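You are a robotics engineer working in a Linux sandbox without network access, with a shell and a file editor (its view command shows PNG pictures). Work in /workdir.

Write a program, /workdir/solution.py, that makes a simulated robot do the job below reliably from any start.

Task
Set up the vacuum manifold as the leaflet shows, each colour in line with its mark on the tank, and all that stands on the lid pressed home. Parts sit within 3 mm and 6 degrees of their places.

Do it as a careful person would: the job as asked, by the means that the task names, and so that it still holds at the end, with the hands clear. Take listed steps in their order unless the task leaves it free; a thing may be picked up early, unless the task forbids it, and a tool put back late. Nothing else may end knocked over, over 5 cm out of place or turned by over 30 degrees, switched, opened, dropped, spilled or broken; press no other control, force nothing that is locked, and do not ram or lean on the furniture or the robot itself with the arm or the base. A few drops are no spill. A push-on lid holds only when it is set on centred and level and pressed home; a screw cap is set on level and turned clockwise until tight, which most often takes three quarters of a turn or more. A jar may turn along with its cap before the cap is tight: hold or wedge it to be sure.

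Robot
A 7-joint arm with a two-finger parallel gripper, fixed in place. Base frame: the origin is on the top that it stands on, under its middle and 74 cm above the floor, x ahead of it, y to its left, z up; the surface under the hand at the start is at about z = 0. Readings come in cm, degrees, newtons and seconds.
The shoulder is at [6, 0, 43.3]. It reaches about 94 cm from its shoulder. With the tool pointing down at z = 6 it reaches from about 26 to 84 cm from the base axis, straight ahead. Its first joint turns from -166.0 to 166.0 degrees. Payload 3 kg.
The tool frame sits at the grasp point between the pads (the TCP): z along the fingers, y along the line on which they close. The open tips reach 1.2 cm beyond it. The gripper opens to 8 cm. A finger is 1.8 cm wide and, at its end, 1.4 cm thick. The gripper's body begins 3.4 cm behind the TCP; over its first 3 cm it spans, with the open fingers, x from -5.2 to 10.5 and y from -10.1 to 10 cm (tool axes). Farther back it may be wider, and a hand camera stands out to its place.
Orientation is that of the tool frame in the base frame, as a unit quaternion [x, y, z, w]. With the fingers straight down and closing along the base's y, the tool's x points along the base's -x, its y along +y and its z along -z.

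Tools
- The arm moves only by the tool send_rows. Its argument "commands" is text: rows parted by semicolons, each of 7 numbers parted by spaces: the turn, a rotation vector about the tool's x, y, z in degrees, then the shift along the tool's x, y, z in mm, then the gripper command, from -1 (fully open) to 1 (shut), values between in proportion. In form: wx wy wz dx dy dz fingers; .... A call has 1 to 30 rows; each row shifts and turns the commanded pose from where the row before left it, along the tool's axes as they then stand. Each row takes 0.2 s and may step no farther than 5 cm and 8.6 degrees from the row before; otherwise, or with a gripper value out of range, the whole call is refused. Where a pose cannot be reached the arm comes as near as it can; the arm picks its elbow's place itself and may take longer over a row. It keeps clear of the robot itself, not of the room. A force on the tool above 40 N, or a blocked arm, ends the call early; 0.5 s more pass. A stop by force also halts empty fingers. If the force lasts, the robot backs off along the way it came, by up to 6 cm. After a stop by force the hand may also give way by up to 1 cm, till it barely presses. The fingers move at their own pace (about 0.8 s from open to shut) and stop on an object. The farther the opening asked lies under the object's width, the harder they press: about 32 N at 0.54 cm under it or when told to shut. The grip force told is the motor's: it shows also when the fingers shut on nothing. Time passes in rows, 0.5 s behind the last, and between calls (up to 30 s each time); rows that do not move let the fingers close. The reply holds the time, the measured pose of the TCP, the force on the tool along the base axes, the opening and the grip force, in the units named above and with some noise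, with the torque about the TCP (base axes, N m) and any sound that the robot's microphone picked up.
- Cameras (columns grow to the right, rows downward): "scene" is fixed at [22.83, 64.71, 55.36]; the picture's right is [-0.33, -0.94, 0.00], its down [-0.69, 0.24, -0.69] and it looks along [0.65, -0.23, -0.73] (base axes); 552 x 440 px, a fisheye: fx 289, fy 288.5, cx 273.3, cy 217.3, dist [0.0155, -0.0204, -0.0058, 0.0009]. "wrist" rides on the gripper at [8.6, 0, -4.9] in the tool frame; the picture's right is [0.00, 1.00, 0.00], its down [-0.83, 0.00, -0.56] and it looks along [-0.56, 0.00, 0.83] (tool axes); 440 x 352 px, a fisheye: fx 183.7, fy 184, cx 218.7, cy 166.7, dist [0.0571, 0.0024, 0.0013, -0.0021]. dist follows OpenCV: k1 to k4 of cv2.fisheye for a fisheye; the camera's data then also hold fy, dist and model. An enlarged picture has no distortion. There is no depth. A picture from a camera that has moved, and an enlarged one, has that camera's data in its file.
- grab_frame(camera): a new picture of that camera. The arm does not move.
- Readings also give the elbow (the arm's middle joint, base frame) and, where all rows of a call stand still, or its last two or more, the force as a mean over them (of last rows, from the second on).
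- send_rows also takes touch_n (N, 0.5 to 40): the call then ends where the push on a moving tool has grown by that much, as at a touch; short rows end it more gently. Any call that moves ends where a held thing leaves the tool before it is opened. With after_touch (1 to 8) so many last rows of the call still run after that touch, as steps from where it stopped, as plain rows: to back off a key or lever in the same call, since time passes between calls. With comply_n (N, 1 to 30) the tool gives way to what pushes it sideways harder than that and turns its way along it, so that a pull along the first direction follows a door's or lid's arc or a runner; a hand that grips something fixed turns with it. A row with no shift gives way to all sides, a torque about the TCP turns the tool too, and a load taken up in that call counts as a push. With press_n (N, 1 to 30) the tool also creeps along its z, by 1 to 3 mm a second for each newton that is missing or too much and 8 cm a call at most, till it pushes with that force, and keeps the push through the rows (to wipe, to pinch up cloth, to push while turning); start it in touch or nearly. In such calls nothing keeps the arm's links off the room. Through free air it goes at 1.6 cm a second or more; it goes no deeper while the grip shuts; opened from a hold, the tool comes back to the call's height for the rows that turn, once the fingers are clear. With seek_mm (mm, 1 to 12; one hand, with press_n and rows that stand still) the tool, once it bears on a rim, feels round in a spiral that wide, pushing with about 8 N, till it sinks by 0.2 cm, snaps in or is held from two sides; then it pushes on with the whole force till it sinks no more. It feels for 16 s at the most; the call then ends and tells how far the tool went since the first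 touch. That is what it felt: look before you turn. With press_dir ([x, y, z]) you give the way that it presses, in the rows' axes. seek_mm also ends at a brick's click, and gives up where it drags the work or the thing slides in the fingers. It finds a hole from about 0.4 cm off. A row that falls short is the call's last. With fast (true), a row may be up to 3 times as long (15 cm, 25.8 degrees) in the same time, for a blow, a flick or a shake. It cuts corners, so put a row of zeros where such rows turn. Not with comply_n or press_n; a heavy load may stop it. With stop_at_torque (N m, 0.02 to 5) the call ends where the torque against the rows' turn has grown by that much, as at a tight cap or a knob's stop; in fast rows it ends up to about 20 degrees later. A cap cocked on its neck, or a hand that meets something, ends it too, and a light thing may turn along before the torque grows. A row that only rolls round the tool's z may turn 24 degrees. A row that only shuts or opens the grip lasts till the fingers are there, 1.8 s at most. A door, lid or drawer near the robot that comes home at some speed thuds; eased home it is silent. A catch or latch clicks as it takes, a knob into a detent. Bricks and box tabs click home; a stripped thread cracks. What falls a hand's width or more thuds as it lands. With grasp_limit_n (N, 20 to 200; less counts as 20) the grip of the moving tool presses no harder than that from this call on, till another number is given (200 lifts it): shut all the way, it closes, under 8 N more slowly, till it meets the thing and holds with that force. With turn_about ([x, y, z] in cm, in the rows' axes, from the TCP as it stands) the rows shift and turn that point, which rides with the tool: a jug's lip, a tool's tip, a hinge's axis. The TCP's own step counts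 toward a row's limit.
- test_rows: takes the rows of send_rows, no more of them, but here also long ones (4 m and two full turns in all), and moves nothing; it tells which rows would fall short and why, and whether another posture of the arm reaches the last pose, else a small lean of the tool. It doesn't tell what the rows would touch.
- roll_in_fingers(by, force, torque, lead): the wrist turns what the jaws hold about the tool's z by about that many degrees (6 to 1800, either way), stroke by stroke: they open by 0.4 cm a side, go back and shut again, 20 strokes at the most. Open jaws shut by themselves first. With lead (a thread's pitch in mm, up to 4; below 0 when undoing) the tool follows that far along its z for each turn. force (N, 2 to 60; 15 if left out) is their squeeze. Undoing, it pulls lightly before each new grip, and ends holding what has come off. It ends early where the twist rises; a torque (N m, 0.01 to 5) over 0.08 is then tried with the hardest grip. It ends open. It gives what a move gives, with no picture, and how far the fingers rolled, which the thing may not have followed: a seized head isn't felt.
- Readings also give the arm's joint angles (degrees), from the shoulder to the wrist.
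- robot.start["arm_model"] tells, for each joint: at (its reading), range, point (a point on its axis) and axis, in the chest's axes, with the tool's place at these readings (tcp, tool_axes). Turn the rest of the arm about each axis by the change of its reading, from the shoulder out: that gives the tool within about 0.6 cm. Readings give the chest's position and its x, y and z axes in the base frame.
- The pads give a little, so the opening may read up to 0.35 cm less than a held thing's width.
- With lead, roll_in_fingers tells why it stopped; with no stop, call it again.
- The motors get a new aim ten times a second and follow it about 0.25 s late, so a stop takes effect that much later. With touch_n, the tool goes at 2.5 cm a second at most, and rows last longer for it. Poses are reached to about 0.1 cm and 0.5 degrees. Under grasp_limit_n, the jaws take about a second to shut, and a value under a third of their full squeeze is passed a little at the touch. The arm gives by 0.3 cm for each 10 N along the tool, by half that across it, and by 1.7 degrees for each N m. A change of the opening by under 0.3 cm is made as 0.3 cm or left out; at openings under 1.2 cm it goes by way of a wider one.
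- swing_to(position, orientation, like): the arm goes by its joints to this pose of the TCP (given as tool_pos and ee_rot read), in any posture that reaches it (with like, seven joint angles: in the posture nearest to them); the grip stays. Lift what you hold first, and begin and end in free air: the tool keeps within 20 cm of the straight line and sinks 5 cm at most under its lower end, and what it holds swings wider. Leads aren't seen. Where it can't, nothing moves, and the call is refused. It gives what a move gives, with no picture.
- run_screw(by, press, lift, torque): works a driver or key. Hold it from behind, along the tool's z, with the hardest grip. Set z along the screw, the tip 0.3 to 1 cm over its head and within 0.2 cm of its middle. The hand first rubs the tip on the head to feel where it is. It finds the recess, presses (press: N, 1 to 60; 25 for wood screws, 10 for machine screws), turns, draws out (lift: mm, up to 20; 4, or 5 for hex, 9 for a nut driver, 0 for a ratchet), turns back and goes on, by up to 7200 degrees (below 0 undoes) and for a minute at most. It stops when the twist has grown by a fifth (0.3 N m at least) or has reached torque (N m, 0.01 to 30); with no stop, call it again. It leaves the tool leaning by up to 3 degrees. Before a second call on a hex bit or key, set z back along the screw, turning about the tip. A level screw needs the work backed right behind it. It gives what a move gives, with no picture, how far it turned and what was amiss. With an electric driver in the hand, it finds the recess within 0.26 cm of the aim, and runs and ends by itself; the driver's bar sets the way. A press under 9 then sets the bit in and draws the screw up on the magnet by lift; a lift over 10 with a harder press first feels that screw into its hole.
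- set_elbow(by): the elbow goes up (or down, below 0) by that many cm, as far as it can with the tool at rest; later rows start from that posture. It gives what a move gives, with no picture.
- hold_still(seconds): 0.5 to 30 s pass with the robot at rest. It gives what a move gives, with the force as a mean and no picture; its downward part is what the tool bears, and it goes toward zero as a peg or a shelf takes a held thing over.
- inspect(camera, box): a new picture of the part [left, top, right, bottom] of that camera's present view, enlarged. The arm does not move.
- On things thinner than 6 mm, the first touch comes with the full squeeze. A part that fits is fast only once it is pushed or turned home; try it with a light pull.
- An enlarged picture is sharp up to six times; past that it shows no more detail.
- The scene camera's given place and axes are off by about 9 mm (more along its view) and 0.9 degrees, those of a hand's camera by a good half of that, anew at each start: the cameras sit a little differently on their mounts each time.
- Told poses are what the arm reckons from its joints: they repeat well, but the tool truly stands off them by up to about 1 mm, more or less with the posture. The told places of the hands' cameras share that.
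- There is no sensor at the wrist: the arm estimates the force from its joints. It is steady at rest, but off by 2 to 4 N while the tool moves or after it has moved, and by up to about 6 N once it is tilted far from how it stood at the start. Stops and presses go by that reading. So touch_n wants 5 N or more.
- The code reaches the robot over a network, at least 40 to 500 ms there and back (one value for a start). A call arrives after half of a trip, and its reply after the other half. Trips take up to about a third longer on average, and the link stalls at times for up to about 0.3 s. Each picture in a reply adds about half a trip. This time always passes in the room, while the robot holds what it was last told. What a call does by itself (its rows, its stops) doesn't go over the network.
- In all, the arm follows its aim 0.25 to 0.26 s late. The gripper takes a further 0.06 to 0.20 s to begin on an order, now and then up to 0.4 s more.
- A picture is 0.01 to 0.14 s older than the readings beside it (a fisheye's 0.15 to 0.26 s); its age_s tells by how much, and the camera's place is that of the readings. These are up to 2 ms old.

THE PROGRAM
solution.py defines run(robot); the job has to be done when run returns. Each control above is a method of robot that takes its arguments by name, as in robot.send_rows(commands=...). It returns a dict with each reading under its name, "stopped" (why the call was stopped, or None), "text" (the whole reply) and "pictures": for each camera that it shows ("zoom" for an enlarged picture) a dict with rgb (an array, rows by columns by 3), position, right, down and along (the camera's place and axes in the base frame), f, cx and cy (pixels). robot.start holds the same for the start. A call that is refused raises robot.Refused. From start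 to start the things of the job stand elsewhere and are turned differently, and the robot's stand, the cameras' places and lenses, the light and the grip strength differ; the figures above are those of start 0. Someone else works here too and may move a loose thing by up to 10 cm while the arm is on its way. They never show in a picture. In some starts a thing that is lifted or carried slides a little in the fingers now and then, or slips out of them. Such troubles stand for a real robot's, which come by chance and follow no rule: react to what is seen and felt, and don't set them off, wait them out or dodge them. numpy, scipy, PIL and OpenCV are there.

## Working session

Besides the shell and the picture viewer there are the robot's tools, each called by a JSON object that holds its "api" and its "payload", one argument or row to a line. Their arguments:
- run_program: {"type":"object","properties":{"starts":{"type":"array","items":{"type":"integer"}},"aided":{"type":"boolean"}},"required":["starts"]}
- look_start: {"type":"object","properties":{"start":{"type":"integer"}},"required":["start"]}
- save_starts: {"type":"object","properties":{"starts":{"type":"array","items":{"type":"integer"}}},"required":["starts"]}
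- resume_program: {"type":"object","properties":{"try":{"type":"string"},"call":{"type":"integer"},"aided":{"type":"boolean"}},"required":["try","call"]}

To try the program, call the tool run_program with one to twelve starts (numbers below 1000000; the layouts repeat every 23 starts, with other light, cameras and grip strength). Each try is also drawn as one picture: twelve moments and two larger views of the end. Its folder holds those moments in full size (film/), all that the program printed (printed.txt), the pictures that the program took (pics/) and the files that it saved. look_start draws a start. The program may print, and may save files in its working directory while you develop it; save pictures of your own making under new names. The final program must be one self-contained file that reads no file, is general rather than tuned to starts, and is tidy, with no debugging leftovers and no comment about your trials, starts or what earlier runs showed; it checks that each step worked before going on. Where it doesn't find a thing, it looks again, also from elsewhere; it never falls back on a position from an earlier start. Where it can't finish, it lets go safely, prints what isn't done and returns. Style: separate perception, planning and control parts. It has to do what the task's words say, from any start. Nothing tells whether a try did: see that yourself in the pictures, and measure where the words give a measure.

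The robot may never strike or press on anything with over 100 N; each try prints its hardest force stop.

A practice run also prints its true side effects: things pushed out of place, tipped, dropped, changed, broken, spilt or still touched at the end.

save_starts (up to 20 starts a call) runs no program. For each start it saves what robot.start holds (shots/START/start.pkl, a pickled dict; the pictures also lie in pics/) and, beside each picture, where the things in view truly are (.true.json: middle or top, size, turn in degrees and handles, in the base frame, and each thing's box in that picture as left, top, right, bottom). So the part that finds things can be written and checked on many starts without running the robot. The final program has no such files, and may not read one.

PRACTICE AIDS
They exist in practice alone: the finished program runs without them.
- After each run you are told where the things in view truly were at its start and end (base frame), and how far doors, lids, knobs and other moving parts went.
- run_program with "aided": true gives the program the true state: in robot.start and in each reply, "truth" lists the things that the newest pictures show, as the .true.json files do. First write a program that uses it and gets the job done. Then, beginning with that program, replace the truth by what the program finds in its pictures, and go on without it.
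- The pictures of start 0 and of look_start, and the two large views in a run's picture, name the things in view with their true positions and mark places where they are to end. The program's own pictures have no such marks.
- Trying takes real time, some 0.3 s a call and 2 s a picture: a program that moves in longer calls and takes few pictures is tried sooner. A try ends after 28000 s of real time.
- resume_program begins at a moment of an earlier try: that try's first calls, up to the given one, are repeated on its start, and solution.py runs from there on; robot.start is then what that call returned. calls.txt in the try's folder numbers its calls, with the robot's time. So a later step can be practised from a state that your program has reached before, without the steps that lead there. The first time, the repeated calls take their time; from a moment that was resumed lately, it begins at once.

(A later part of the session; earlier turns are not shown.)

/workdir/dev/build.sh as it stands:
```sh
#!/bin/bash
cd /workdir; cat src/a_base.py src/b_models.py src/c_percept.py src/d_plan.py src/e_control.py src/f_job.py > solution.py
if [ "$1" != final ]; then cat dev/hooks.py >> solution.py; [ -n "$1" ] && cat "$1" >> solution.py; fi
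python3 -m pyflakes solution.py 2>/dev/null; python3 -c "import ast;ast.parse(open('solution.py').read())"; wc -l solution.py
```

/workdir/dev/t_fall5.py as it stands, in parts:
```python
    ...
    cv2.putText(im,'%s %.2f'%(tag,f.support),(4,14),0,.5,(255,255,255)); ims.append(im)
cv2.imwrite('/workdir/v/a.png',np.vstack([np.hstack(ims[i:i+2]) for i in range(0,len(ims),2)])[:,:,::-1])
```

{"api": "run_program", "payload": {
  "starts": [300,301,302,303,304,305,306,307,308,309,310,311]
}}

```text
start 300: the program ran to its end; ended at 669 s after 420 calls; force stops 1, the hardest at 40 N; side effects: none; picture: runs/038_start300/film.png
truly, at the start (base frame, cm): manifold tank middle [35.3, -40.5, 4.3], turned 132.0 degrees; vial carrier middle [57.8, -62.8, 3.2], turned 132.0 degrees; manifold lid middle [8.7, -24.1, 1.9], turned 139.0 degrees; red vial middle [54.3, -40.8, 3.3], turned 120.0 degrees; yellow vial middle [59.2, -49.5, 3.3], turned 120.0 degrees; green vial middle [51.8, -36.5, 3.3], turned 120.0 degrees; blue vial middle [56.8, -45.2, 3.3], turned 120.0 degrees; red tap middle [61.8, -42.3, 2.9], turned 120.0 degrees; red cartridge middle [32.7, -17.5, 4.3], turned 124.0 degrees; yellow tap middle [56.9, -33.6, 2.9], turned 120.0 degrees; yellow cartridge middle [38.3, -25.8, 4.3], turned 124.0 degrees; green tap middle [64.3, -46.7, 2.9], turned 120.0 degrees; green cartridge middle [35.5, -21.6, 4.3], turned 124.0 degrees; blue tap middle [59.3, -38.0, 2.9], turned 120.0 degrees; blue cartridge middle [41.1, -29.9, 4.3], turned 124.0 degrees; black stopper middle [45.7, -26.8, 2.3], turned 124.0 degrees
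truly, at the end (base frame, cm): manifold tank middle [35.3, -40.6, 4.3], turned 132.0 degrees; vial carrier middle [36.0, -41.6, 4.4], turned 133.0 degrees; manifold lid middle [36.0, -41.5, 9.9], turned 132.0 degrees; red tap middle [40.7, -46.3, 11.7], turned 131.0 degrees; red cartridge middle [40.5, -46.5, 16.1], turned 132.0 degrees; yellow tap middle [38.6, -44.0, 11.7], turned 133.0 degrees; yellow cartridge middle [38.4, -44.2, 16.1], turned 161.0 degrees; green tap middle [33.7, -38.6, 11.7], turned 133.0 degrees; green cartridge middle [33.5, -38.8, 16.1], turned 132.0 degrees; blue tap middle [31.6, -36.3, 11.7], turned 133.0 degrees; blue cartridge middle [31.4, -36.5, 16.1], turned -162.0 degrees; black stopper middle [42.7, -48.9, 11.1], turned 59.0 degrees; black stopper middle [29.2, -34.1, 11.1], turned 53.0 degrees; vacuum gauge middle [36.0, -41.5, 12.6], turned 132.0 degrees; leaflet middle [19.5, -59.7, 13.3], turned 135.0 degrees; cartridge holder middle [39.2, -22.1, 0.9], turned 124.0 degrees
Trying again, because the arm was stopped in row 2: the force on the tool passed its limit at 40 N (the readings are from after the stop).
The manifold is set up.

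start 301: the program ran to its end; ended at 729 s after 422 calls; force stops 0; side effects: none; picture: runs/038_start301/film.png
truly, at the start (base frame, cm): manifold tank middle [51.0, -13.7, 4.3], turned 180.0 degrees; vial carrier middle [78.5, -14.5, 3.2], turned 154.0 degrees; manifold lid middle [19.6, -18.5, 1.9], turned 175.0 degrees; red vial middle [68.2, -1.6, 3.3], turned -171.0 degrees; green vial middle [63.3, -2.4, 3.3], turned -171.0 degrees; blue vial middle [73.2, -0.8, 3.3], turned -171.0 degrees; red cartridge middle [26.4, 1.1, 4.3], turned 163.0 degrees; yellow tap middle [62.4, 3.3, 2.9], turned -171.0 degrees; yellow cartridge middle [36.0, -1.8, 4.3], turned 163.0 degrees; green cartridge middle [31.2, -0.4, 4.3], turned 163.0 degrees; blue tap middle [67.3, 4.1, 2.9], turned -171.0 degrees; blue cartridge middle [40.8, -3.2, 4.3], turned 163.0 degrees; black stopper middle [42.4, 2.1, 2.3], turned 163.0 degrees; vacuum gauge middle [29.4, 5.9, 2.6], turned 163.0 degrees; leaflet middle [42.5, -40.9, 13.3], turned -167.0 degrees; dial middle [11.0, -48.5, 4.8], turned to 0.0 degrees (shut 0.0, open 355.0)
truly, at the end (base frame, cm): manifold tank middle [51.0, -13.7, 4.3], turned 180.0 degrees; vial carrier middle [52.1, -13.7, 4.4], turned 180.0 degrees; manifold lid middle [51.9, -13.6, 9.9], turned 180.0 degrees; red cartridge middle [58.7, -13.6, 16.1], turned -162.0 degrees; yellow cartridge middle [55.5, -13.6, 16.1], turned 178.0 degrees; green tap middle [48.3, -13.3, 11.7], turned -180.0 degrees; green cartridge middle [48.3, -13.6, 16.1], turned -179.0 degrees; blue tap middle [45.1, -13.3, 11.7], turned 178.0 degrees; blue cartridge middle [45.1, -13.6, 16.1], turned -163.0 degrees; black stopper middle [41.9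, -13.5, 11.1], turned 104.0 degrees; vacuum gauge middle [51.9, -13.6, 12.6], turned 179.0 degrees; leaflet middle [42.5, -40.9, 13.3], turned -167.0 degrees; cartridge holder middle [34.4, 1.6, 0.9], turned 163.0 degrees; vial holder middle [70.3, 1.5, 0.9], turned -171.0 degrees
truly, parts that move: dial turns from 0 (shut) to 355 (open) degrees: 0 at the start, 0 to 0 on the way, 0 at the end
Trying again, because the carrier is not where it was.
The manifold is set up.

start 302: the program ran to its end; ended at 700 s after 414 calls; force stops 0; side effects: none; picture: runs/038_start302/film.png
truly, at the start (base frame, cm): manifold tank middle [53.4, -8.6, 4.3], turned -164.0 degrees; vial carrier middle [84.7, -10.2, 3.2], turned -156.0 degrees; manifold lid middle [23.3, -11.0, 1.9], turned -167.0 degrees; red vial middle [70.2, 7.6, 3.3], turned -170.0 degrees; yellow vial middle [80.1, 9.3, 3.3], turned -170.0 degrees; green vial middle [65.3, 6.8, 3.3], turned -170.0 degrees; blue vial middle [75.1, 8.5, 3.3], turned -170.0 degrees; red tap middle [74.2, 14.2, 2.9], turned -170.0 degrees; red cartridge middle [26.2, 10.5, 4.3], turned 159.0 degrees; yellow tap middle [64.3, 12.5, 2.9], turned -170.0 degrees; yellow cartridge middle [35.5, 7.0, 4.3], turned 159.0 degrees; green tap middle [79.1, 15.0, 2.9], turned -170.0 degrees; green cartridge middle [30.8, 8.8, 4.3], turned 159.0 degrees; blue tap middle [69.3, 13.3, 2.9], turned -170.0 degrees; blue cartridge middle [40.2, 5.3, 4.3], turned 159.0 degrees; black stopper middle [42.1, 10.4, 2.3], turned 159.0 degrees
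truly, at the end (base frame, cm): manifold tank middle [53.4, -8.6, 4.3], turned -164.0 degrees; vial carrier middle [54.5, -8.3, 4.4], turned -163.0 degrees; manifold lid middle [54.3, -8.2, 9.9], turned -164.0 degrees; red vial middle [61.1, -6.3, 4.5], turned 136.0 degrees; yellow vial middle [58.0, -7.3, 4.5], turned -118.0 degrees; green vial middle [51.0, -9.4, 4.5], turned 151.0 degrees; red tap middle [60.7, -6.0, 11.7], turned -164.0 degrees; red cartridge middle [60.8, -6.2, 16.1], turned 82.0 degrees; yellow tap middle [57.6, -6.9, 11.7], turned -163.0 degrees; yellow cartridge middle [57.7, -7.1, 16.1], turned -162.0 degrees; green tap middle [50.7, -8.9, 11.7], turned -164.0 degrees; green cartridge middle [50.8, -9.2, 16.1], turned -163.0 degrees; blue tap middle [47.7, -9.8, 11.7], turned -164.0 degrees; blue cartridge middle [47.7, -10.1, 16.1], turned -164.0 degrees; black stopper middle [63.8, -5.3, 11.1], turned 152.0 degrees; black stopper middle [44.7, -11.0, 11.1], turned 121.0 degrees
The manifold is set up.

start 303: the program ran to its end; ended at 480 s after 286 calls; force stops 1, the hardest at 40 N; side effects: none; picture: runs/038_start303/film.png
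truly, at the start (base frame, cm): manifold tank middle [50.1, 25.1, 4.3], turned -130.0 degrees; vial carrier middle [70.1, 46.1, 3.2], turned -135.0 degrees; manifold lid middle [30.2, 0.6, 1.9], turned -138.0 degrees; red vial middle [51.4, 49.1, 3.3], turned -161.0 degrees; yellow vial middle [60.8, 52.4, 3.3], turned -161.0 degrees; green vial middle [46.7, 47.4, 3.3], turned -161.0 degrees; blue vial middle [56.1, 50.7, 3.3], turned -161.0 degrees; red tap middle [54.2, 56.2, 2.9], turned -161.0 degrees; red cartridge middle [23.6, 16.5, 4.3], turned -130.0 degrees; yellow tap middle [44.7, 52.9, 2.9], turned -161.0 degrees; yellow cartridge middle [30.0, 24.2, 4.3], turned -130.0 degrees; green tap middle [58.9, 57.8, 2.9], turned -161.0 degrees; green cartridge middle [26.8, 20.3, 4.3], turned -130.0 degrees; blue tap middle [49.5, 54.5, 2.9], turned -161.0 degrees; blue cartridge middle [33.2, 28.0, 4.3], turned -130.0 degrees; black stopper middle [29.0, 31.5, 2.3], turned -130.0 degrees
truly, at the end (base frame, cm): manifold tank middle [50.1, 25.1, 4.3], turned -130.0 degrees; vial carrier middle [50.7, 25.9, 4.4], turned -129.0 degrees; manifold lid middle [30.6, 21.5, 4.4], turned -82.0 degrees; red vial middle [55.0, 31.2, 4.5], turned 171.0 degrees; yellow vial middle [53.0, 28.8, 4.5], turned -174.0 degrees; green vial middle [48.5, 23.2, 4.5], turned -174.0 degrees; blue vial middle [46.4, 20.7, 4.5], turned -174.0 degrees; red tap middle [54.2, 56.2, 2.9], turned -161.0 degrees; red cartridge middle [23.6, 16.5, 4.3], turned -130.0 degrees; yellow tap middle [44.7, 52.9, 2.9], turned -161.0 degrees; green tap middle [58.9, 57.8, 2.9], turned -161.0 degrees; green cartridge middle [25.8, 23.5, 2.7], turned -160.0 degrees; blue tap middle [49.5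, 54.5, 2.9], turned -161.0 degrees; blue cartridge middle [36.5, 30.6, 2.0], turned -19.0 degrees; black stopper middle [29.3, 30.9, 7.8], turned -143.0 degrees; vacuum gauge middle [30.8, 21.0, 7.0], turned -82.0 degrees
Trying again, because the stopper did not go in.
Trying again, because the stopper did not go in.
Trying again, because the stopper did not go in.
Trying again, because the stopper did not go in.
Trying again, because the stopper did not go in.
Trying again, because the stopper did not go in.
Trying again, because the stopper did not go in.
Trying again, because the stopper did not go in.
Stopped, because the stopper could not be put in its place. Not in place: stopper, stopper, red tap, yellow tap, green tap, blue tap, red cartridge, yellow cartridge, green cartridge, blue cartridge.

start 304: the program ran to its end; ended at 751 s after 452 calls; force stops 0; side effects: none; picture: runs/038_start304/film.png
truly, at the start (base frame, cm): manifold tank middle [50.0, 25.9, 4.3], turned -148.0 degrees; vial carrier middle [70.1, 45.7, 3.2], turned -130.0 degrees; manifold lid middle [30.4, 0.7, 1.9], turned -128.0 degrees; red vial middle [59.5, 52.2, 3.3], turned -148.0 degrees; yellow vial middle [68.0, 57.4, 3.3], turned -148.0 degrees; green vial middle [55.2, 49.5, 3.3], turned -148.0 degrees; blue vial middle [63.7, 54.8, 3.3], turned -148.0 degrees; red tap middle [60.7, 59.7, 2.9], turned -148.0 degrees; red cartridge middle [24.1, 21.2, 4.3], turned -134.0 degrees; yellow tap middle [52.2, 54.4, 2.9], turned -148.0 degrees; yellow cartridge middle [31.1, 28.4, 4.3], turned -134.0 degrees; green tap middle [64.9, 62.3, 2.9], turned -148.0 degrees; green cartridge middle [27.6, 24.8, 4.3], turned -134.0 degrees; blue tap middle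 [56.4, 57.1, 2.9], turned -148.0 degrees; blue cartridge middle [34.6, 32.0, 4.3], turned -134.0 degrees; black stopper middle [30.7, 35.8, 2.3], turned -134.0 degrees
truly, at the end (base frame, cm): manifold tank middle [50.0, 25.9, 4.3], turned -148.0 degrees; vial carrier middle [51.0, 26.5, 4.4], turned -148.0 degrees; manifold lid middle [50.8, 26.4, 9.9], turned -147.0 degrees; red tap middle [56.4, 30.3, 11.7], turned -147.0 degrees; red cartridge middle [56.5, 30.0, 16.1], turned -146.0 degrees; yellow tap middle [53.7, 28.6, 11.7], turned -147.0 degrees; yellow cartridge middle [53.8, 28.3, 16.1], turned -126.0 degrees; green tap middle [47.6, 24.7, 11.7], turned -147.0 degrees; green cartridge middle [47.7, 24.4, 16.1], turned -149.0 degrees; blue tap middle [44.9, 23.0, 11.7], turned -147.0 degrees; blue cartridge middle [45.0, 22.7, 16.1], turned 169.0 degrees; black stopper middle [59.2, 31.8, 11.1], turned 167.0 degrees; black stopper middle [42.3, 21.0, 11.1], turned 136.0 degrees; vacuum gauge middle [50.8, 26.4, 12.6], turned -148.0 degrees; leaflet middle [68.5, 14.6, 13.3], turned -140.0 degrees; cartridge holder middle [27.4, 28.5, 0.9], turned -134.0 degrees
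The manifold is set up.

start 305: the program ran to its end; ended at 701 s after 429 calls; force stops 0; side effects: none; picture: runs/038_start305/film.png
truly, at the start (base frame, cm): manifold tank middle [54.9, -17.9, 4.3], turned 178.0 degrees; vial carrier middle [85.6, -17.1, 3.2], turned 165.0 degrees; manifold lid middle [22.4, -24.5, 1.9], turned -179.0 degrees; red vial middle [70.7, -6.7, 3.3], turned -174.0 degrees; yellow vial middle [80.7, -5.7, 3.3], turned -174.0 degrees; green vial middle [65.8, -7.2, 3.3], turned -174.0 degrees; blue vial middle [75.7, -6.2, 3.3], turned -174.0 degrees; red tap middle [75.1, -0.4, 2.9], turned -174.0 degrees; red cartridge middle [27.3, -3.1, 4.3], turned -168.0 degrees; yellow tap middle [65.2, -1.5, 2.9], turned -174.0 degrees; yellow cartridge middle [37.1, -0.9, 4.3], turned -168.0 degrees; green tap middle [80.1, 0.1, 2.9], turned -174.0 degrees; green cartridge middle [32.2, -2.0, 4.3], turned -168.0 degrees; blue tap middle [70.1, -1.0, 2.9], turned -174.0 degrees; blue cartridge middle [42.0, 0.1, 4.3], turned -168.0 degrees; black stopper middle [40.8, 5.5, 2.3], turned -168.0 degrees
truly, at the end (base frame, cm): manifold tank middle [54.9, -17.9, 4.3], turned 178.0 degrees; vial carrier middle [56.1, -17.9, 4.4], turned 178.0 degrees; manifold lid middle [55.8, -17.8, 9.9], turned 178.0 degrees; red tap middle [62.6, -17.8, 11.7], turned 178.0 degrees; red cartridge middle [62.6, -18.1, 16.1], turned 177.0 degrees; yellow tap middle [59.4, -17.7, 11.7], turned 178.0 degrees; yellow cartridge middle [59.4, -18.0, 16.1], turned 178.0 degrees; green tap middle [52.2, -17.4, 11.7], turned 177.0 degrees; green cartridge middle [52.2, -17.7, 16.1], turned -23.0 degrees; blue tap middle [49.0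, -17.3, 11.7], turned 178.0 degrees; blue cartridge middle [49.0, -17.6, 16.1], turned 178.0 degrees; black stopper middle [65.8, -18.2, 11.1], turned 134.0 degrees; black stopper middle [45.8, -17.5, 11.1], turned 102.0 degrees; vacuum gauge middle [55.8, -17.8, 12.6], turned 178.0 degrees; leaflet middle [43.5, -44.2, 13.3], turned -178.0 degrees; cartridge holder middle [34.0, 1.2, 0.9], turned -168.0 degrees
The manifold is set up.

start 306: the program ran to its end; ended at 687 s after 419 calls; force stops 0; side effects: none; picture: runs/038_start306/film.png
truly, at the start (base frame, cm): manifold tank middle [51.7, -19.4, 4.3], turned 161.0 degrees; vial carrier middle [80.6, -27.8, 3.2], turned -144.0 degrees; manifold lid middle [21.4, -18.6, 1.9], turned -148.0 degrees; red vial middle [70.3, -4.1, 3.3], turned -168.0 degrees; yellow vial middle [80.1, -2.0, 3.3], turned -168.0 degrees; green vial middle [65.4, -5.1, 3.3], turned -168.0 degrees; blue vial middle [75.2, -3.0, 3.3], turned -168.0 degrees; red tap middle [74.0, 2.6, 2.9], turned -168.0 degrees; red cartridge middle [28.4, -4.7, 4.3], turned -171.0 degrees; yellow tap middle [64.2, 0.5, 2.9], turned -168.0 degrees; yellow cartridge middle [38.2, -3.1, 4.3], turned -171.0 degrees; green tap middle [78.9, 3.7, 2.9], turned -168.0 degrees; green cartridge middle [33.3, -3.9, 4.3], turned -171.0 degrees; blue tap middle [69.1, 1.6, 2.9], turned -168.0 degrees; blue cartridge middle [43.2, -2.3, 4.3], turned -171.0 degrees; black stopper middle [42.3, 3.2, 2.3], turned -171.0 degrees
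truly, at the end (base frame, cm): manifold tank middle [51.7, -19.4, 4.3], turned 161.0 degrees; vial carrier middle [52.8, -19.8, 4.4], turned 161.0 degrees; manifold lid middle [52.6, -19.7, 9.9], turned 161.0 degrees; red tap middle [59.1, -21.7, 11.7], turned 160.0 degrees; red cartridge middle [59.0, -22.0, 16.1], turned -19.0 degrees; yellow tap middle [56.1, -20.6, 11.7], turned 161.0 degrees; yellow cartridge middle [56.0, -20.9, 16.1], turned -180.0 degrees; green tap middle [49.2, -18.3, 11.7], turned 161.0 degrees; green cartridge middle [49.2, -18.6, 16.1], turned 161.0 degrees; blue tap middle [46.2, -17.2, 11.7], turned 161.0 degrees; blue cartridge middle [46.1, -17.5, 16.1], turned -172.0 degrees; black stopper middle [62.0, -23.0, 11.1], turned 142.0 degrees; black stopper middle [43.1, -16.5, 11.1], turned 85.0 degrees; vacuum gauge middle [52.6, -19.7, 12.6], turned 161.0 degrees; leaflet middle [46.7, -42.5, 13.3], turned -178.0 degrees; cartridge holder middle [35.3, -0.8, 0.9], turned -171.0 degrees
The manifold is set up.

start 307: the program ran to its end; ended at 748 s after 400 calls; force stops 0; side effects: none; picture: runs/038_start307/film.png
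truly, at the start (base frame, cm): manifold tank middle [23.3, -51.4, 4.3], turned 134.0 degrees; vial carrier middle [46.7, -67.0, 3.2], turned 117.0 degrees; manifold lid middle [4.2, -29.4, 1.9], turned 140.0 degrees; red vial middle [47.4, -48.8, 3.3], turned 119.0 degrees; yellow vial middle [52.3, -57.5, 3.3], turned 119.0 degrees; green vial middle [44.9, -44.4, 3.3], turned 119.0 degrees; blue vial middle [49.9, -53.1, 3.3], turned 119.0 degrees; red tap middle [54.9, -50.3, 2.9], turned 119.0 degrees; red cartridge middle [13.3, -22.8, 4.3], turned 129.0 degrees; yellow tap middle [50.0, -41.6, 2.9], turned 119.0 degrees; yellow cartridge middle [19.6, -30.5, 4.3], turned 129.0 degrees; green tap middle [57.4, -54.6, 2.9], turned 119.0 degrees; green cartridge middle [16.4, -26.7, 4.3], turned 129.0 degrees; blue cartridge middle [22.8, -34.4, 4.3], turned 129.0 degrees; vacuum gauge middle [18.5, -20.5, 2.6], turned 129.0 degrees; leaflet middle [13.4, -73.6, 13.3], turned 134.0 degrees
truly, at the end (base frame, cm): manifold tank middle [23.3, -51.5, 4.3], turned 134.0 degrees; manifold lid middle [23.9, -52.1, 9.9], turned 134.0 degrees; red cartridge middle [28.6, -57.1, 16.1], turned -48.0 degrees; yellow cartridge middle [26.4, -54.7, 16.1], turned 136.0 degrees; green tap middle [21.6, -49.3, 11.7], turned 132.0 degrees; green cartridge middle [21.4, -49.5, 16.1], turned 132.0 degrees; blue tap middle [19.4, -47.0, 11.7], turned 132.0 degrees; blue cartridge middle [19.2, -47.2, 16.1], turned 149.0 degrees; black stopper middle [30.8, -59.4, 11.1], turned 89.0 degrees; black stopper middle [17.0, -44.9, 11.1], turned 58.0 degrees; vacuum gauge middle [23.9, -52.1, 12.6], turned 133.0 degrees; leaflet middle [13.4, -73.6, 13.3], turned 134.0 degrees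; cartridge holder middle [20.2, -26.9, 0.9], turned 129.0 degrees
The manifold is set up.

start 308: the program ran to its end; ended at 701 s after 407 calls; force stops 0; side effects: none; picture: runs/038_start308/film.png
truly, at the start (base frame, cm): manifold tank middle [51.8, -6.4, 4.3], turned -173.0 degrees; vial carrier middle [82.0, -6.2, 3.2], turned 159.0 degrees; manifold lid middle [22.7, -12.4, 1.9], turned 166.0 degrees; red vial middle [67.5, 10.2, 3.3], turned -176.0 degrees; yellow vial middle [77.4, 11.0, 3.3], turned -176.0 degrees; green vial middle [62.5, 9.9, 3.3], turned -176.0 degrees; blue vial middle [72.5, 10.6, 3.3], turned -176.0 degrees; red tap middle [72.0, 16.4, 2.9], turned -176.0 degrees; red cartridge middle [30.0, 10.0, 4.3], turned 161.0 degrees; yellow tap middle [62.1, 15.6, 2.9], turned -176.0 degrees; yellow cartridge middle [39.4, 6.7, 4.3], turned 161.0 degrees; green tap middle [77.0, 16.7, 2.9], turned -176.0 degrees; green cartridge middle [34.7, 8.4, 4.3], turned 161.0 degrees; blue tap middle [67.0, 16.0, 2.9], turned -176.0 degrees; blue cartridge middle [44.1, 5.1, 4.3], turned 161.0 degrees; black stopper middle [46.0, 10.2, 2.3], turned 161.0 degrees
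truly, at the end (base frame, cm): manifold tank middle [51.9, -6.4, 4.3], turned -173.0 degrees; vial carrier middle [52.9, -6.2, 4.4], turned -173.0 degrees; manifold lid middle [52.7, -6.2, 9.9], turned -173.0 degrees; red tap middle [59.5, -5.1, 11.7], turned -173.0 degrees; red cartridge middle [59.5, -5.4, 16.1], turned -174.0 degrees; yellow tap middle [56.3, -5.5, 11.7], turned -173.0 degrees; yellow cartridge middle [56.3, -5.8, 16.1], turned -174.0 degrees; green tap middle [49.1, -6.3, 11.7], turned -175.0 degrees; green cartridge middle [49.2, -6.6, 16.1], turned -175.0 degrees; blue tap middle [46.0, -6.7, 11.7], turned -173.0 degrees; blue cartridge middle [46.0, -7.0, 16.1], turned -147.0 degrees; black stopper middle [42.8, -7.4, 11.1], turned 110.0 degrees; vacuum gauge middle [52.7, -6.2, 12.6], turned -174.0 degrees; leaflet middle [45.1, -35.1, 13.3], turned 179.0 degrees; cartridge holder middle [38.0, 10.1, 0.9], turned 161.0 degrees
The manifold is set up.

start 309: the program ran to its end; ended at 634 s after 397 calls; force stops 0; side effects: none; picture: runs/038_start309/film.png
truly, at the start (base frame, cm): manifold tank middle [51.2, 25.1, 4.3], turned -145.0 degrees; vial carrier middle [72.3, 47.5, 3.2], turned -142.0 degrees; manifold lid middle [28.6, 2.7, 1.9], turned -144.0 degrees; red vial middle [44.1, 42.5, 3.3], turned -148.0 degrees; yellow vial middle [52.6, 47.8, 3.3], turned -148.0 degrees; green vial middle [39.9, 39.8, 3.3], turned -148.0 degrees; blue vial middle [48.3, 45.1, 3.3], turned -148.0 degrees; red tap middle [45.3, 50.0, 2.9], turned -148.0 degrees; red cartridge middle [19.9, 18.7, 4.3], turned -140.0 degrees; yellow tap middle [36.8, 44.7, 2.9], turned -148.0 degrees; yellow cartridge middle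 [27.5, 25.1, 4.3], turned -140.0 degrees; green tap middle [49.5, 52.7, 2.9], turned -148.0 degrees; green cartridge middle [23.7, 21.9, 4.3], turned -140.0 degrees; blue tap middle [41.0, 47.4, 2.9], turned -148.0 degrees; blue cartridge middle [31.4, 28.4, 4.3], turned -140.0 degrees; black stopper middle [27.8, 32.6, 2.3], turned -140.0 degrees
truly, at the end (base frame, cm): manifold tank middle [51.2, 25.1, 4.3], turned -145.0 degrees; vial carrier middle [52.1, 25.7, 4.4], turned -144.0 degrees; manifold lid middle [52.1, 25.6, 9.9], turned -144.0 degrees; red tap middle [57.4, 29.8, 11.7], turned -145.0 degrees; red cartridge middle [57.6, 29.6, 16.1], turned -145.0 degrees; yellow tap middle [54.8, 28.0, 11.7], turned -145.0 degrees; yellow cartridge middle [55.0, 27.7, 16.1], turned -145.0 degrees; green tap middle [49.0, 23.8, 11.7], turned -144.0 degrees; green cartridge middle [49.1, 23.6, 16.1], turned -145.0 degrees; blue tap middle [46.4, 21.9, 11.7], turned -145.0 degrees; blue cartridge middle [46.5, 21.7, 16.1], turned -145.0 degrees; black stopper middle [43.9, 19.8, 11.1], turned 138.0 degrees; vacuum gauge middle [52.1, 25.6, 12.6], turned -144.0 degrees; leaflet middle [69.1, 11.1, 13.3], turned -142.0 degrees; cartridge holder middle [23.9, 25.6, 0.9], turned -140.0 degrees; vial holder middle [44.8, 46.1, 0.9], turned -148.0 degrees
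The manifold is set up.

start 310: the program ran to its end; ended at 587 s after 331 calls; force stops 0; side effects: none; picture: runs/038_start310/film.png
truly, at the start (base frame, cm): manifold tank middle [53.0, -7.3, 4.3], turned 178.0 degrees; vial carrier middle [81.5, -9.5, 3.2], turned 171.0 degrees; manifold lid middle [23.1, -12.5, 1.9], turned 171.0 degrees; red vial middle [65.9, 7.2, 3.3], turned 164.0 degrees; yellow vial middle [75.5, 4.5, 3.3], turned 164.0 degrees; green vial middle [61.1, 8.6, 3.3], turned 164.0 degrees; blue vial middle [70.7, 5.9, 3.3], turned 164.0 degrees; red tap middle [72.3, 11.4, 2.9], turned 164.0 degrees; red cartridge middle [29.0, 8.0, 4.3], turned 162.0 degrees; yellow tap middle [62.6, 14.2, 2.9], turned 164.0 degrees; yellow cartridge middle [38.5, 5.0, 4.3], turned 162.0 degrees; green tap middle [77.1, 10.1, 2.9], turned 164.0 degrees; green cartridge middle [33.8, 6.5, 4.3], turned 162.0 degrees; blue tap middle [67.5, 12.8, 2.9], turned 164.0 degrees; blue cartridge middle [43.3, 3.4, 4.3], turned 162.0 degrees; black stopper middle [45.0, 8.7, 2.3], turned 162.0 degrees
truly, at the end (base frame, cm): manifold tank middle [53.0, -7.3, 4.3], turned 178.0 degrees; vial carrier middle [54.2, -7.4, 4.4], turned 178.0 degrees; manifold lid middle [54.1, -7.4, 9.9], turned 178.0 degrees; red vial middle [61.0, -7.6, 4.5], turned 118.0 degrees; yellow vial middle [57.8, -7.5, 4.5], turned 133.0 degrees; green vial middle [50.5, -7.2, 4.5], turned 133.0 degrees; blue vial middle [47.4, -7.1, 4.5], turned 133.0 degrees; red tap middle [60.9, -7.4, 11.7], turned 177.0 degrees; red cartridge middle [29.0, 8.0, 4.3], turned 162.0 degrees; yellow tap middle [46.7, -0.4, 0.7], turned 81.0 degrees; yellow cartridge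 middle [38.5, 5.0, 4.3], turned 162.0 degrees; green tap middle [77.0, 10.5, 2.9], turned 163.0 degrees; green cartridge middle [33.8, 6.5, 4.3], turned 162.0 degrees; blue tap middle [68.2, 16.5, 1.1], turned 155.0 degrees; blue cartridge middle [43.3, 3.4, 4.3], turned 162.0 degrees; black stopper middle [64.1, -7.8, 11.1], turned 104.0 degrees
Trying again, because it slipped out of the fingers.
Trying again, because it slipped out of the fingers.
Trying again, because the vial tray is not where it was.
Trying again, because the vial tray is not where it was.
Trying again, because the vial tray is not where it was.
Trying again, because the vial tray is not where it was.
Trying again, because the vial tray is not where it was.
Trying again, because the vial tray is not where it was.
Stopped, because the yellow tap could not be put in its place. Not in place: yellow tap, green tap, blue tap, red cartridge, yellow cartridge, green cartridge, blue cartridge.

start 311: the program ran to its end; ended at 696 s after 424 calls; force stops 0; side effects: none; picture: runs/038_start311/film.png
truly, at the start (base frame, cm): manifold tank middle [24.1, -49.3, 4.3], turned 119.0 degrees; vial carrier middle [41.0, -71.5, 3.2], turned 160.0 degrees; manifold lid middle [3.3, -27.4, 1.9], turned 116.0 degrees; red vial middle [42.1, -44.4, 3.3], turned 137.0 degrees; yellow vial middle [49.4, -51.3, 3.3], turned 137.0 degrees; green vial middle [38.4, -41.0, 3.3], turned 137.0 degrees; blue vial middle [45.7, -47.8, 3.3], turned 137.0 degrees; red cartridge middle [15.8, -21.9, 4.3], turned 134.0 degrees; yellow tap middle [42.4, -36.8, 2.9], turned 137.0 degrees; yellow cartridge middle [22.8, -29.0, 4.3], turned 134.0 degrees; green cartridge middle [19.3, -25.5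, 4.3], turned 134.0 degrees; blue tap middle [46.1, -40.2, 2.9], turned 137.0 degrees; blue cartridge middle [26.3, -32.6, 4.3], turned 134.0 degrees; vacuum gauge middle [20.8, -19.1, 2.6], turned 134.0 degrees; leaflet middle [6.9, -65.9, 13.3], turned 134.0 degrees; dial middle [-26.5, -42.1, 4.8], turned to 0.0 degrees (shut 0.0, open 355.0)
truly, at the end (base frame, cm): manifold tank middle [24.1, -49.3, 4.3], turned 119.0 degrees; vial carrier middle [24.5, -50.3, 4.4], turned 119.0 degrees; manifold lid middle [24.4, -50.1, 9.9], turned 119.0 degrees; red cartridge middle [27.8, -56.0, 16.1], turned -79.0 degrees; yellow cartridge middle [26.2, -53.3, 16.1], turned 121.0 degrees; green tap middle [22.9, -46.8, 11.7], turned 120.0 degrees; green cartridge middle [22.7, -47.0, 16.1], turned 121.0 degrees; blue tap middle [21.4, -44.1, 11.7], turned 119.0 degrees; blue cartridge middle [21.1, -44.2, 16.1], turned 144.0 degrees; black stopper middle [19.5, -41.4, 11.1], turned 44.0 degrees; vacuum gauge middle [24.4, -50.1, 12.6], turned 119.0 degrees; leaflet middle [6.9, -65.9, 13.3], turned 134.0 degrees; cartridge holder middle [23.1, -25.3, 0.9], turned 134.0 degrees; vial holder middle [45.7, -44.2, 0.9], turned 136.0 degrees
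truly, parts that move: dial turns from 0 (shut) to 355 (open) degrees: 0 at the start, 0 to 0 on the way, 0 at the end
Trying again, because the carrier is not where it was.
The manifold is set up.
```

View /workdir/runs/038_start303/film.png

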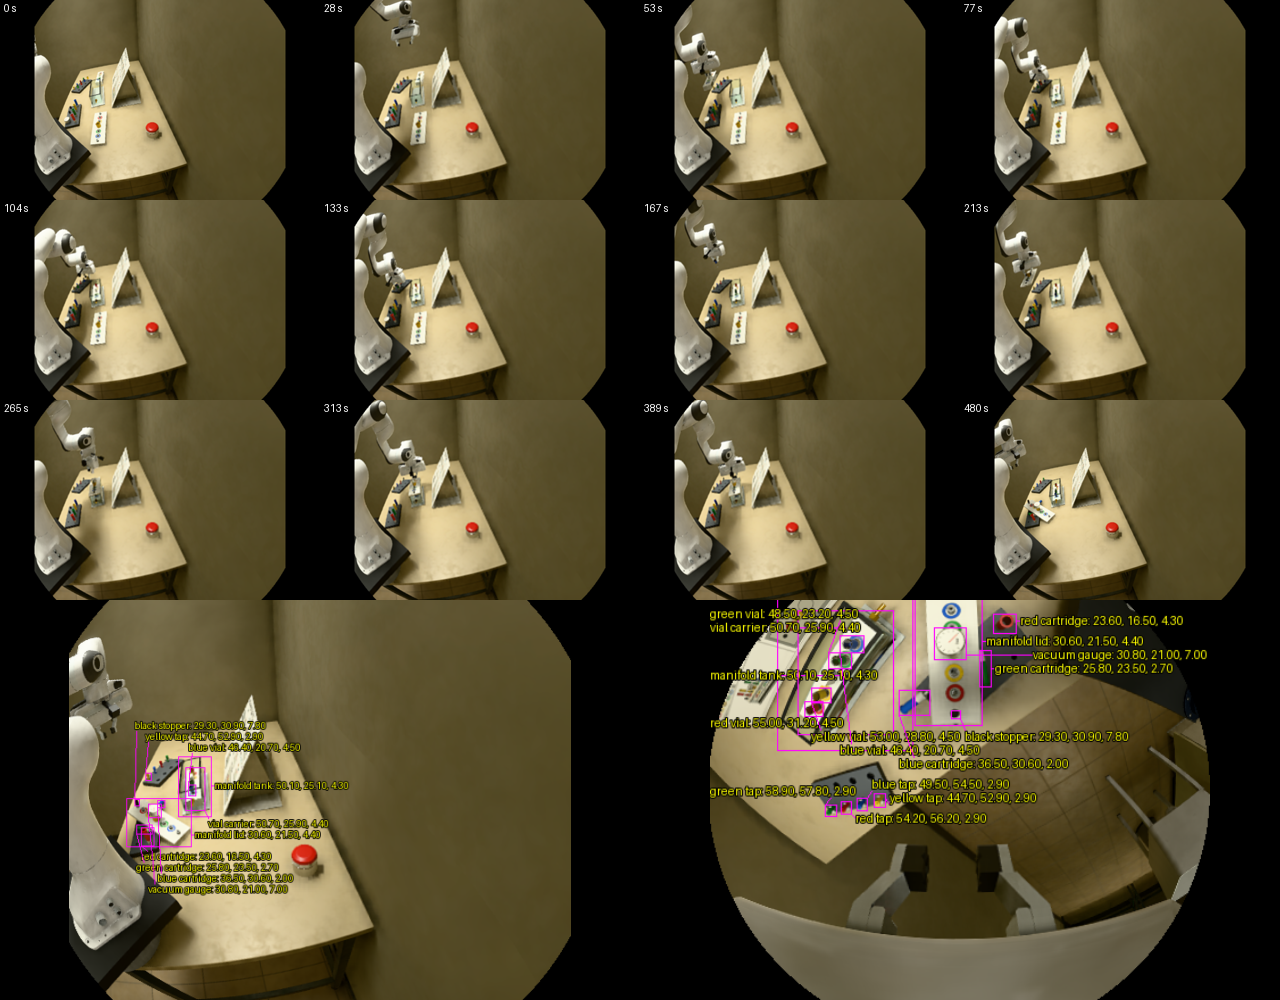

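```bash
cd /workdir; ls runs/038_start303 runs/038_start303/pics | head -30; wc runs/038_start303/calls.txt; sed -n 88,175p runs/038_start303/calls.txt | cut -c1-200
```

```text
runs/038_start303:
calls.txt
film
film.png
pics
printed.txt
solution.py

runs/038_start303/pics:
000_scene.json
000_scene.png
000_wrist.json
000_wrist.png
003_wrist.json
003_wrist.png
004_zoom.json
004_zoom.png
007_zoom.json
007_zoom.png
011_zoom.json
011_zoom.png
014_zoom.json
014_zoom.png
016_wrist.json
016_wrist.png
017_zoom.json
017_zoom.png
020_wrist.json
020_wrist.png
021_zoom.json
 286 1144 5940 runs/038_start303/calls.txt
88 143.4 s inspect
89 144.7 s send_rows
90 147.1 s send_rows
91 148.7 s send_rows
92 150.6 s send_rows
93 150.7 s inspect
94 153.6 s send_rows
95 157.7 s send_rows
96 157.9 s inspect
97 161.5 s send_rows
98 162.6 s send_rows
99 162.8 s inspect
100 165.7 s send_rows
101 167.0 s send_rows
102 169.9 s send_rows
103 170.0 s inspect
104 170.3 s inspect
105 172.8 s send_rows
106 173.0 s inspect
107 173.3 s inspect
108 174.5 s send_rows
109 177.0 s send_rows
110 178.1 s send_rows
111 179.9 s send_rows
112 180.1 s inspect
113 182.7 s send_rows
114 188.3 s send_rows
115 188.5 s inspect
116 192.1 s send_rows
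117 193.2 s send_rows
118 196.6 s send_rows
119 198.4 s send_rows
120 202.9 s send_rows
121 203.1 s inspect
122 203.4 s inspect
123 212.7 s send_rows
124 212.9 s inspect
125 215.5 s send_rows
126 215.7 s inspect
127 225.3 s send_rows
128 227.7 s send_rows
129 228.8 s send_rows
130 230.7 s send_rows
131 230.8 s inspect
132 232.8 s send_rows
133 239.1 s send_rows
134 239.3 s inspect
135 243.2 s send_rows
136 244.9 s send_rows
137 245.1 s inspect
138 248.9 s send_rows
139 250.2 s send_rows
140 251.8 s swing_to
141 255.1 s send_rows
142 255.2 s inspect
143 255.6 s inspect
144 258.2 s send_rows
145 258.4 s inspect
146 258.7 s inspect
147 260.1 s send_rows
148 262.5 s send_rows
149 263.6 s send_rows
150 265.4 s send_rows
151 266.7 s send_rows
152 269.0 s send_rows
153 269.1 s inspect
154 269.5 s inspect
155 274.4 s send_rows
156 274.6 s inspect
157 276.2 s send_rows
158 278.9 s send_rows
159 280.8 s send_rows
160 282.5 s send_rows
161 283.9 s send_rows
162 287.2 s send_rows
163 291.2 s send_rows
164 291.4 s inspect
165 295.1 s send_rows
166 296.2 s send_rows
167 296.3 s inspect
168 299.3 s send_rows
169 300.2 s send_rows
170 303.4 s send_rows
171 303.6 s inspect
172 303.9 s inspect
173 306.3 s send_rows
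174 306.5 s inspect
175 306.8 s inspect
```

```bash
cd /workdir; sed -n 175,286p runs/038_start303/calls.txt | awk '{printf "%s %s %s | ", $1,$2,$4}'; echo; cat dev/v3.py; ls runs/038_start303/pics | grep png | tail -45 | tr '\n' ' '; cat dev/hooks.py
```

```text
175 306.8 inspect | 176 308.0 send_rows | 177 310.8 send_rows | 178 312.6 send_rows | 179 314.6 send_rows | 180 316.4 send_rows | 181 318.1 send_rows | 182 319.4 send_rows | 183 320.7 send_rows | 184 322.4 send_rows | 185 322.6 inspect | 186 322.9 inspect | 187 326.0 send_rows | 188 326.1 inspect | 189 326.7 inspect | 190 328.0 send_rows | 191 330.4 send_rows | 192 332.4 send_rows | 193 334.3 send_rows | 194 336.1 send_rows | 195 337.8 send_rows | 196 339.1 send_rows | 197 340.4 send_rows | 198 342.1 send_rows | 199 342.3 inspect | 200 342.6 inspect | 201 345.9 send_rows | 202 346.1 inspect | 203 346.5 inspect | 204 347.8 send_rows | 205 350.2 send_rows | 206 351.7 send_rows | 207 353.6 send_rows | 208 355.5 send_rows | 209 357.1 send_rows | 210 358.4 send_rows | 211 359.8 send_rows | 212 361.5 send_rows | 213 361.6 inspect | 214 362.0 inspect | 215 365.4 send_rows | 216 365.6 inspect | 217 366.0 inspect | 218 367.2 send_rows | 219 369.6 send_rows | 220 371.5 send_rows | 221 373.2 send_rows | 222 374.5 send_rows | 223 375.8 send_rows | 224 377.5 send_rows | 225 377.6 inspect | 226 378.0 inspect | 227 381.4 send_rows | 228 381.6 inspect | 229 381.9 inspect | 230 383.2 send_rows | 231 385.7 send_rows | 232 387.6 send_rows | 233 389.4 send_rows | 234 391.3 send_rows | 235 393.0 send_rows | 236 394.2 send_rows | 237 395.6 send_rows | 238 397.2 send_rows | 239 397.4 inspect | 240 397.8 inspect | 241 401.3 send_rows | 242 401.5 inspect | 243 401.9 inspect | 244 403.2 send_rows | 245 405.6 send_rows | 246 407.5 send_rows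 | 247 409.4 send_rows | 248 411.2 send_rows | 249 412.9 send_rows | 250 414.2 send_rows | 251 415.5 send_rows | 252 417.2 send_rows | 253 417.4 inspect | 254 417.7 inspect | 255 421.6 send_rows | 256 421.9 inspect | 257 422.2 inspect | 258 423.6 send_rows | 259 426.1 send_rows | 260 428.0 send_rows | 261 429.9 send_rows | 262 431.7 send_rows | 263 433.6 send_rows | 264 434.8 send_rows | 265 436.3 send_rows | 266 438.0 send_rows | 267 438.2 inspect | 268 438.6 inspect | 269 442.6 send_rows | 270 442.7 inspect | 271 443.1 inspect | 272 444.4 send_rows | 273 446.9 send_rows | 274 448.8 send_rows | 275 450.6 send_rows | 276 452.5 send_rows | 277 454.2 send_rows | 278 455.5 send_rows | 279 456.8 send_rows | 280 460.2 send_rows | 281 466.9 send_rows | 282 473.6 send_rows | 283 475.8 send_rows | 284 476.9 send_rows | 285 478.6 send_rows | 286 480.4 send_rows | 
import sys; A=sys.argv[1:]; sys.argv=sys.argv[:1]
exec(open('/workdir/dev/view.py').read().split("if __name__")[0])
ims=[];lab=[]
for spec in A[0].split():
    run,calls=spec.split(':'); L=load(run)
    for c in calls.split(','):
      for i,l in enumerate(L):
        if l['tag'].startswith(c.replace('_',' ')+' ') or l['tag']==c.replace('_',' '):
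            ims.append(draw(*unpack(l),l['pose'],l['pose0'],gain=float(A[3]) if len(A)>3 else 1)); lab.append('%s %d %s %.2f'%(run[4:],i,l['tag'],l['sup']))
mont(ims,int(A[1]),int(A[2]),labels=lab)
153_zoom.png 159_zoom.png 163_zoom.png 166_zoom.png 172_zoom.png 173_zoom.png 175_zoom.png 176_zoom.png 184_zoom.png 185_zoom.png 187_zoom.png 196_zoom.png 200_zoom.png 204_zoom.png 205_zoom.png 207_zoom.png 208_zoom.png 219_zoom.png 220_zoom.png 222_zoom.png 223_zoom.png 234_zoom.png 235_zoom.png 237_zoom.png 238_zoom.png 249_zoom.png 250_zoom.png 252_zoom.png 253_zoom.png 262_zoom.png 263_zoom.png 265_zoom.png 266_zoom.png 277_zoom.png 278_zoom.png 280_zoom.png 281_zoom.png 292_zoom.png 293_zoom.png 295_zoom.png 296_zoom.png 307_zoom.png 308_zoom.png 310_zoom.png 311_zoom.png 

# ---------------------------------------------------------------- DEV HOOKS
import pickle, time, traceback, builtins, sys
np.set_printoptions(precision=2, suppress=True, linewidth=220)
DEV = dict(log=[], n=0, truth=None, job=None, t0=time.process_time(), w0=time.time(), txt=[], F=None, events=[])


def _say(*a):
    DEV["txt"].append("[%d %.0f] " % (DEV["n"], DEV.get("t", 0)) + " ".join(str(x) for x in a))


def print(*a):
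    _say("PRINT", *a); DEV["events"].append("%d %s" % (DEV["n"], " ".join(str(x) for x in a)[:160]))


def event(*a):
    _say("EVENT", *a); DEV["events"].append("%d %s" % (DEV["n"], " ".join(str(x) for x in a)[:160]))


class Spy:
    def __init__(s, robot):
        s.r = robot; s.start = robot.start; s.Refused = robot.Refused

    def __getattr__(s, name):
        f = getattr(s.r, name)

        def call(**kw):
            r = f(**kw); DEV["n"] += 1; DEV["t"] = r.get("time_s", DEV.get("t", 0)); DEV["F"] = r.get("wrist_force", DEV["F"])
            if r.get("truth"): DEV["truth"] = r["truth"]
            extra = [l for l in r["text"].split("\n") if l and l.split(":")[0] not in (
                "time_s", "tool_pos", "ee_rot", "wrist_force", "torque", "opening", "finger_force", "joint angles", "elbow",
                "chest position", "chest axes", "stops so far")]
            if name == "send_rows":
                extra = [l.split("; the commanded")[0][:200] for l in extra if not (l.startswith("ran") or "mean" in l or l.startswith("joints allow"))]
                extra = [l.replace("the force on the tool changed by as much as was asked", "TOUCH") for l in extra]
                if extra or "press_n" in kw: _say("      ~", kw.get("press_n", ""), extra, r["tool_pos"], "F", r["wrist_force"], "op", r["opening"])
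                for l in extra:
                    if "limit" in l or "pop" in l or "thud" in l or "left" in l or "reach" in l or "blocked" in l: event(l[:70], r["joint angles"])
            elif name == "swing_to": _say("SWING", DEV.get("J"), r["joint angles"], np.array(r["tool_pos"]) - kw["position"], r["stopped"])
            if "joint angles" in r: DEV["J"] = r["joint angles"]
            if name != "send_rows" and "heard" in r["text"]: event(name, [l for l in extra if "heard" in l])
            return r
        return call


def wrap(cls, name):
    old = getattr(cls, name)
    def deco(f):
        setattr(cls, name, lambda self, *a, **k: f(old, self, *a, **k))
    return deco


def keep(tag, pictures, eye, outline, pose0, pose, blocks, sup, name="", **more):
    p = pictures[-1]
    pack = lambda bl: [(b.pose, b.half, b.rounding, b.clear) for b in bl]
    DEV["log"].append(dict(tag="%d %s" % (DEV["n"], tag), pic=p.data, mount=eye.mount, outline=outline.rows, tubes=outline.tubes, pose0=pose0, pose=pose,
                           blocks=pack(blocks + p.riders), nriders=len(p.riders), hand=eye.arm.pose, sup=sup, truth=DEV["truth"], name=name, **more))


@wrap(Eye, "fit")
def _(old, self, pictures, outline, pose, blocks, spread, reach, pivot=None):
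    new, f = old(self, pictures, outline, pose, blocks, spread, reach, pivot)
    if "dist" not in pictures[-1].data and sys._getframe(2).f_code.co_name != "<genexpr>":
        who = sys._getframe(2); th = who.f_locals.get("thing") or who.f_locals.get("part"); tag = "%s %s" % (who.f_code.co_name, th.name if th else "")
        _say("   fit", tag, "sup %.2f n %d" % (f.support, f.count), f.values)
        keep(tag, pictures, self, outline, pose, new, blocks, f.support, th.name if th else "", spread=spread, reach=reach, pivot=pivot)
    return new, f


@wrap(Eye, "sweep")
def _(old, self, picture, outline, poses, blocks, reach):
    new = old(self, picture, outline, poses, blocks, reach)
    who = sys._getframe(2); th = who.f_locals.get("thing")
    if who.f_code.co_name == "see_held":
        keep("sweep " + th.name, [picture], self, outline, th.pose, new, blocks, 0, th.name)
    return new


@wrap(Eye, "calibrate")
def _(old, self, pictures, tank):
    ok = old(self, pictures, tank)
    _say("calibrate", ok, step_between(np.eye(4), self.mount), tank.pose[:3, 3], yaw_of(tank.pose))
    if not ok: event("calibration failed")
    return ok


@wrap(Planner, "grasp")
def _(old, self, thing, *a, **k):
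    g = old(self, thing, *a, **k)
    if g: _say("GRASP", thing.name, to_polar(thing.pose @ g.hand), "ways", len(g.way_in), len(g.way_out))
    return g


CENTRES = dict(carrier=(0, 0, 3.2), vial=(0, 0, 2.9), lid=(0, 0, 1.9), gauge=(0, 0, 1.85), stopper=(0, 0, 1.25), tap=(0, -.3, 1.9), cartridge=(0, 0, 3.3))


def true_of(thing, far=3):
    T = DEV["truth"]
    if not T: return None
    T = T["things"] if isinstance(T, dict) else T
    me = apply(thing.pose, CENTRES[thing.kind.name])
    c = [t for t in T if thing.name in t["name"] and np.linalg.norm(me - t["centre"]) < far]
    return min(c, key=lambda t: np.linalg.norm(me - t["centre"])) if c else None


def report(thing, tag):
    t = true_of(thing)
    if t:
        d = (np.array(t["centre"]) - apply(thing.pose, CENTRES[thing.kind.name])) @ DEV["job"].arm.pose[:3, :3]
        dy = wrapped(t["yaw"] - yaw_of(thing.pose))
        bad = np.abs(d).max() > 0.25 or abs(t["tilt"] - tilt_of(thing.pose)) > 2 or (thing.kind.keyed and abs(dy) > 2.5)
        (event if bad else _say)("   TRUE", tag, thing.name, d, "yaw %.1f tilt %s/%.1f" % (dy, t["tilt"], tilt_of(thing.pose)))


@wrap(Lookout, "locate_held")
def _(old, self, thing, *a):
    seat = thing.seat.copy()
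    r = old(self, thing, *a)
    new = thing.seat; thing.seat = seat; report(thing, "held"); thing.seat = new
    if not np.allclose(new, seat):
        report(thing, "held-after"); d = step_between(seat, new)
        if np.abs(d[:3]).max() > .2 or thing.kind not in (LID, CARRIER): event("slid", thing.name, d)
    return r


@wrap(Lookout, "see_held")
def _(old, self, thing, seat, *a, **k):
    r = old(self, thing, seat, *a, **k)
    _say("   SEE", sys._getframe(2).f_code.co_name, thing.name, "step", step_between(np.eye(4), r @ invert(seat)), "foot", (r - seat)[:3, 3])
    return r


@wrap(Lookout, "stands_right")
def _(old, self, thing, *a):
    r = old(self, thing, *a); report(thing, "seated")
    if not r: event("not right", thing.name, DEV["txt"][-2 if DEV["truth"] else -1].split("sup")[-1])
    return r


@wrap(Lookout, "read_turn")
def _(old, self, thing):
    old(self, thing); _say("TURN", thing.name, "%.1f" % yaw_of(thing.seat)); report(thing, "turn")


@wrap(Job, "lower")
def _(old, self, thing, home):
    kind = thing.kind; _say("   lower", kind.name, "home", home[:3, 3]); n = DEV["n"]
    r = old(self, thing, home)
    _say("   LOWERED", kind.name, r, (self.arm.pose - home)[:3, 3], DEV["F"])
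    if DEV["n"] - n > 2: event("sought", kind.name, r, (self.arm.pose - home)[:3, 3])
    return r


for _n in ("twist",):
    @wrap(Job, _n)
    def _(old, self, thing, *a, _n=_n):
        event(_n, thing.name, *["%.1f" % x for x in a]); return old(self, thing, *a)


@wrap(Job, "press_on")
def _(old, self, thing):
    n = self.arm.snaps; old(self, thing)
    (_say if self.arm.snaps > n and thing.kind in POINTERS else event)("press_on", thing.name, self.arm.snaps - n)


@wrap(Job, "__init__")
def _(old, self, robot):
    old(self, robot); DEV["job"] = self


_run = run


def run(robot):
    try:
        _run(Spy(robot))
    except Exception:
        _say(traceback.format_exc()); DEV["events"].append(traceback.format_exc()[-600:])
    for t in DEV["job"].bench.things:
        if t.holder is None and t.pose is not None: _say("END", t.name, t.pose[:3, 3], "%.1f" % yaw_of(t.pose))
    pickle.dump(DEV["log"], open("log.pkl", "wb"))
    _say("cpu %.0f wall %.0f snaps %d" % (time.process_time() - DEV["t0"], time.time() - DEV["w0"], DEV["job"].arm.snaps))
    open("log.txt", "w").write("\n".join(DEV["txt"]) + "\n"); open("events.txt", "w").write("\n".join(DEV["events"]) + "\n")
    builtins.print("snaps", DEV["job"].arm.snaps, "events", len(DEV["events"]))
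```

```bash
cd /workdir; cat > dev/sheet.py <<'EOF'
import sys, cv2, numpy as np
run, names, cols, size = sys.argv[1], sys.argv[2].split(), int(sys.argv[3]), int(sys.argv[4])
import glob
ims=[]
for n in names:
    f=glob.glob('/workdir/runs/%s/pics/%s_*.png'%(run,n))[0]
    im=cv2.imread(f); s=size/max(im.shape[:2]); im=cv2.resize(im,None,fx=s,fy=s,interpolation=cv2.INTER_AREA)
    c=np.zeros((size,size,3),np.uint8); c[:im.shape[0],:im.shape[1]]=im
    cv2.putText(c,n,(4,16),0,0.55,(0,255,255),1); ims.append(c)
while len(ims)%cols: ims.append(np.zeros_like(ims[0]))
cv2.imwrite('/workdir/v/a.png',np.vstack([np.hstack(ims[i:i+cols]) for i in range(0,len(ims),cols)]))
EOF
python3 dev/sheet.py 038_start303 "163 166 172 173 175 176 184 185 187 196 200 204 205 207 208 219 220 222 223 310" 5 300; dev/build.sh
```

```text
2212 solution.py
```

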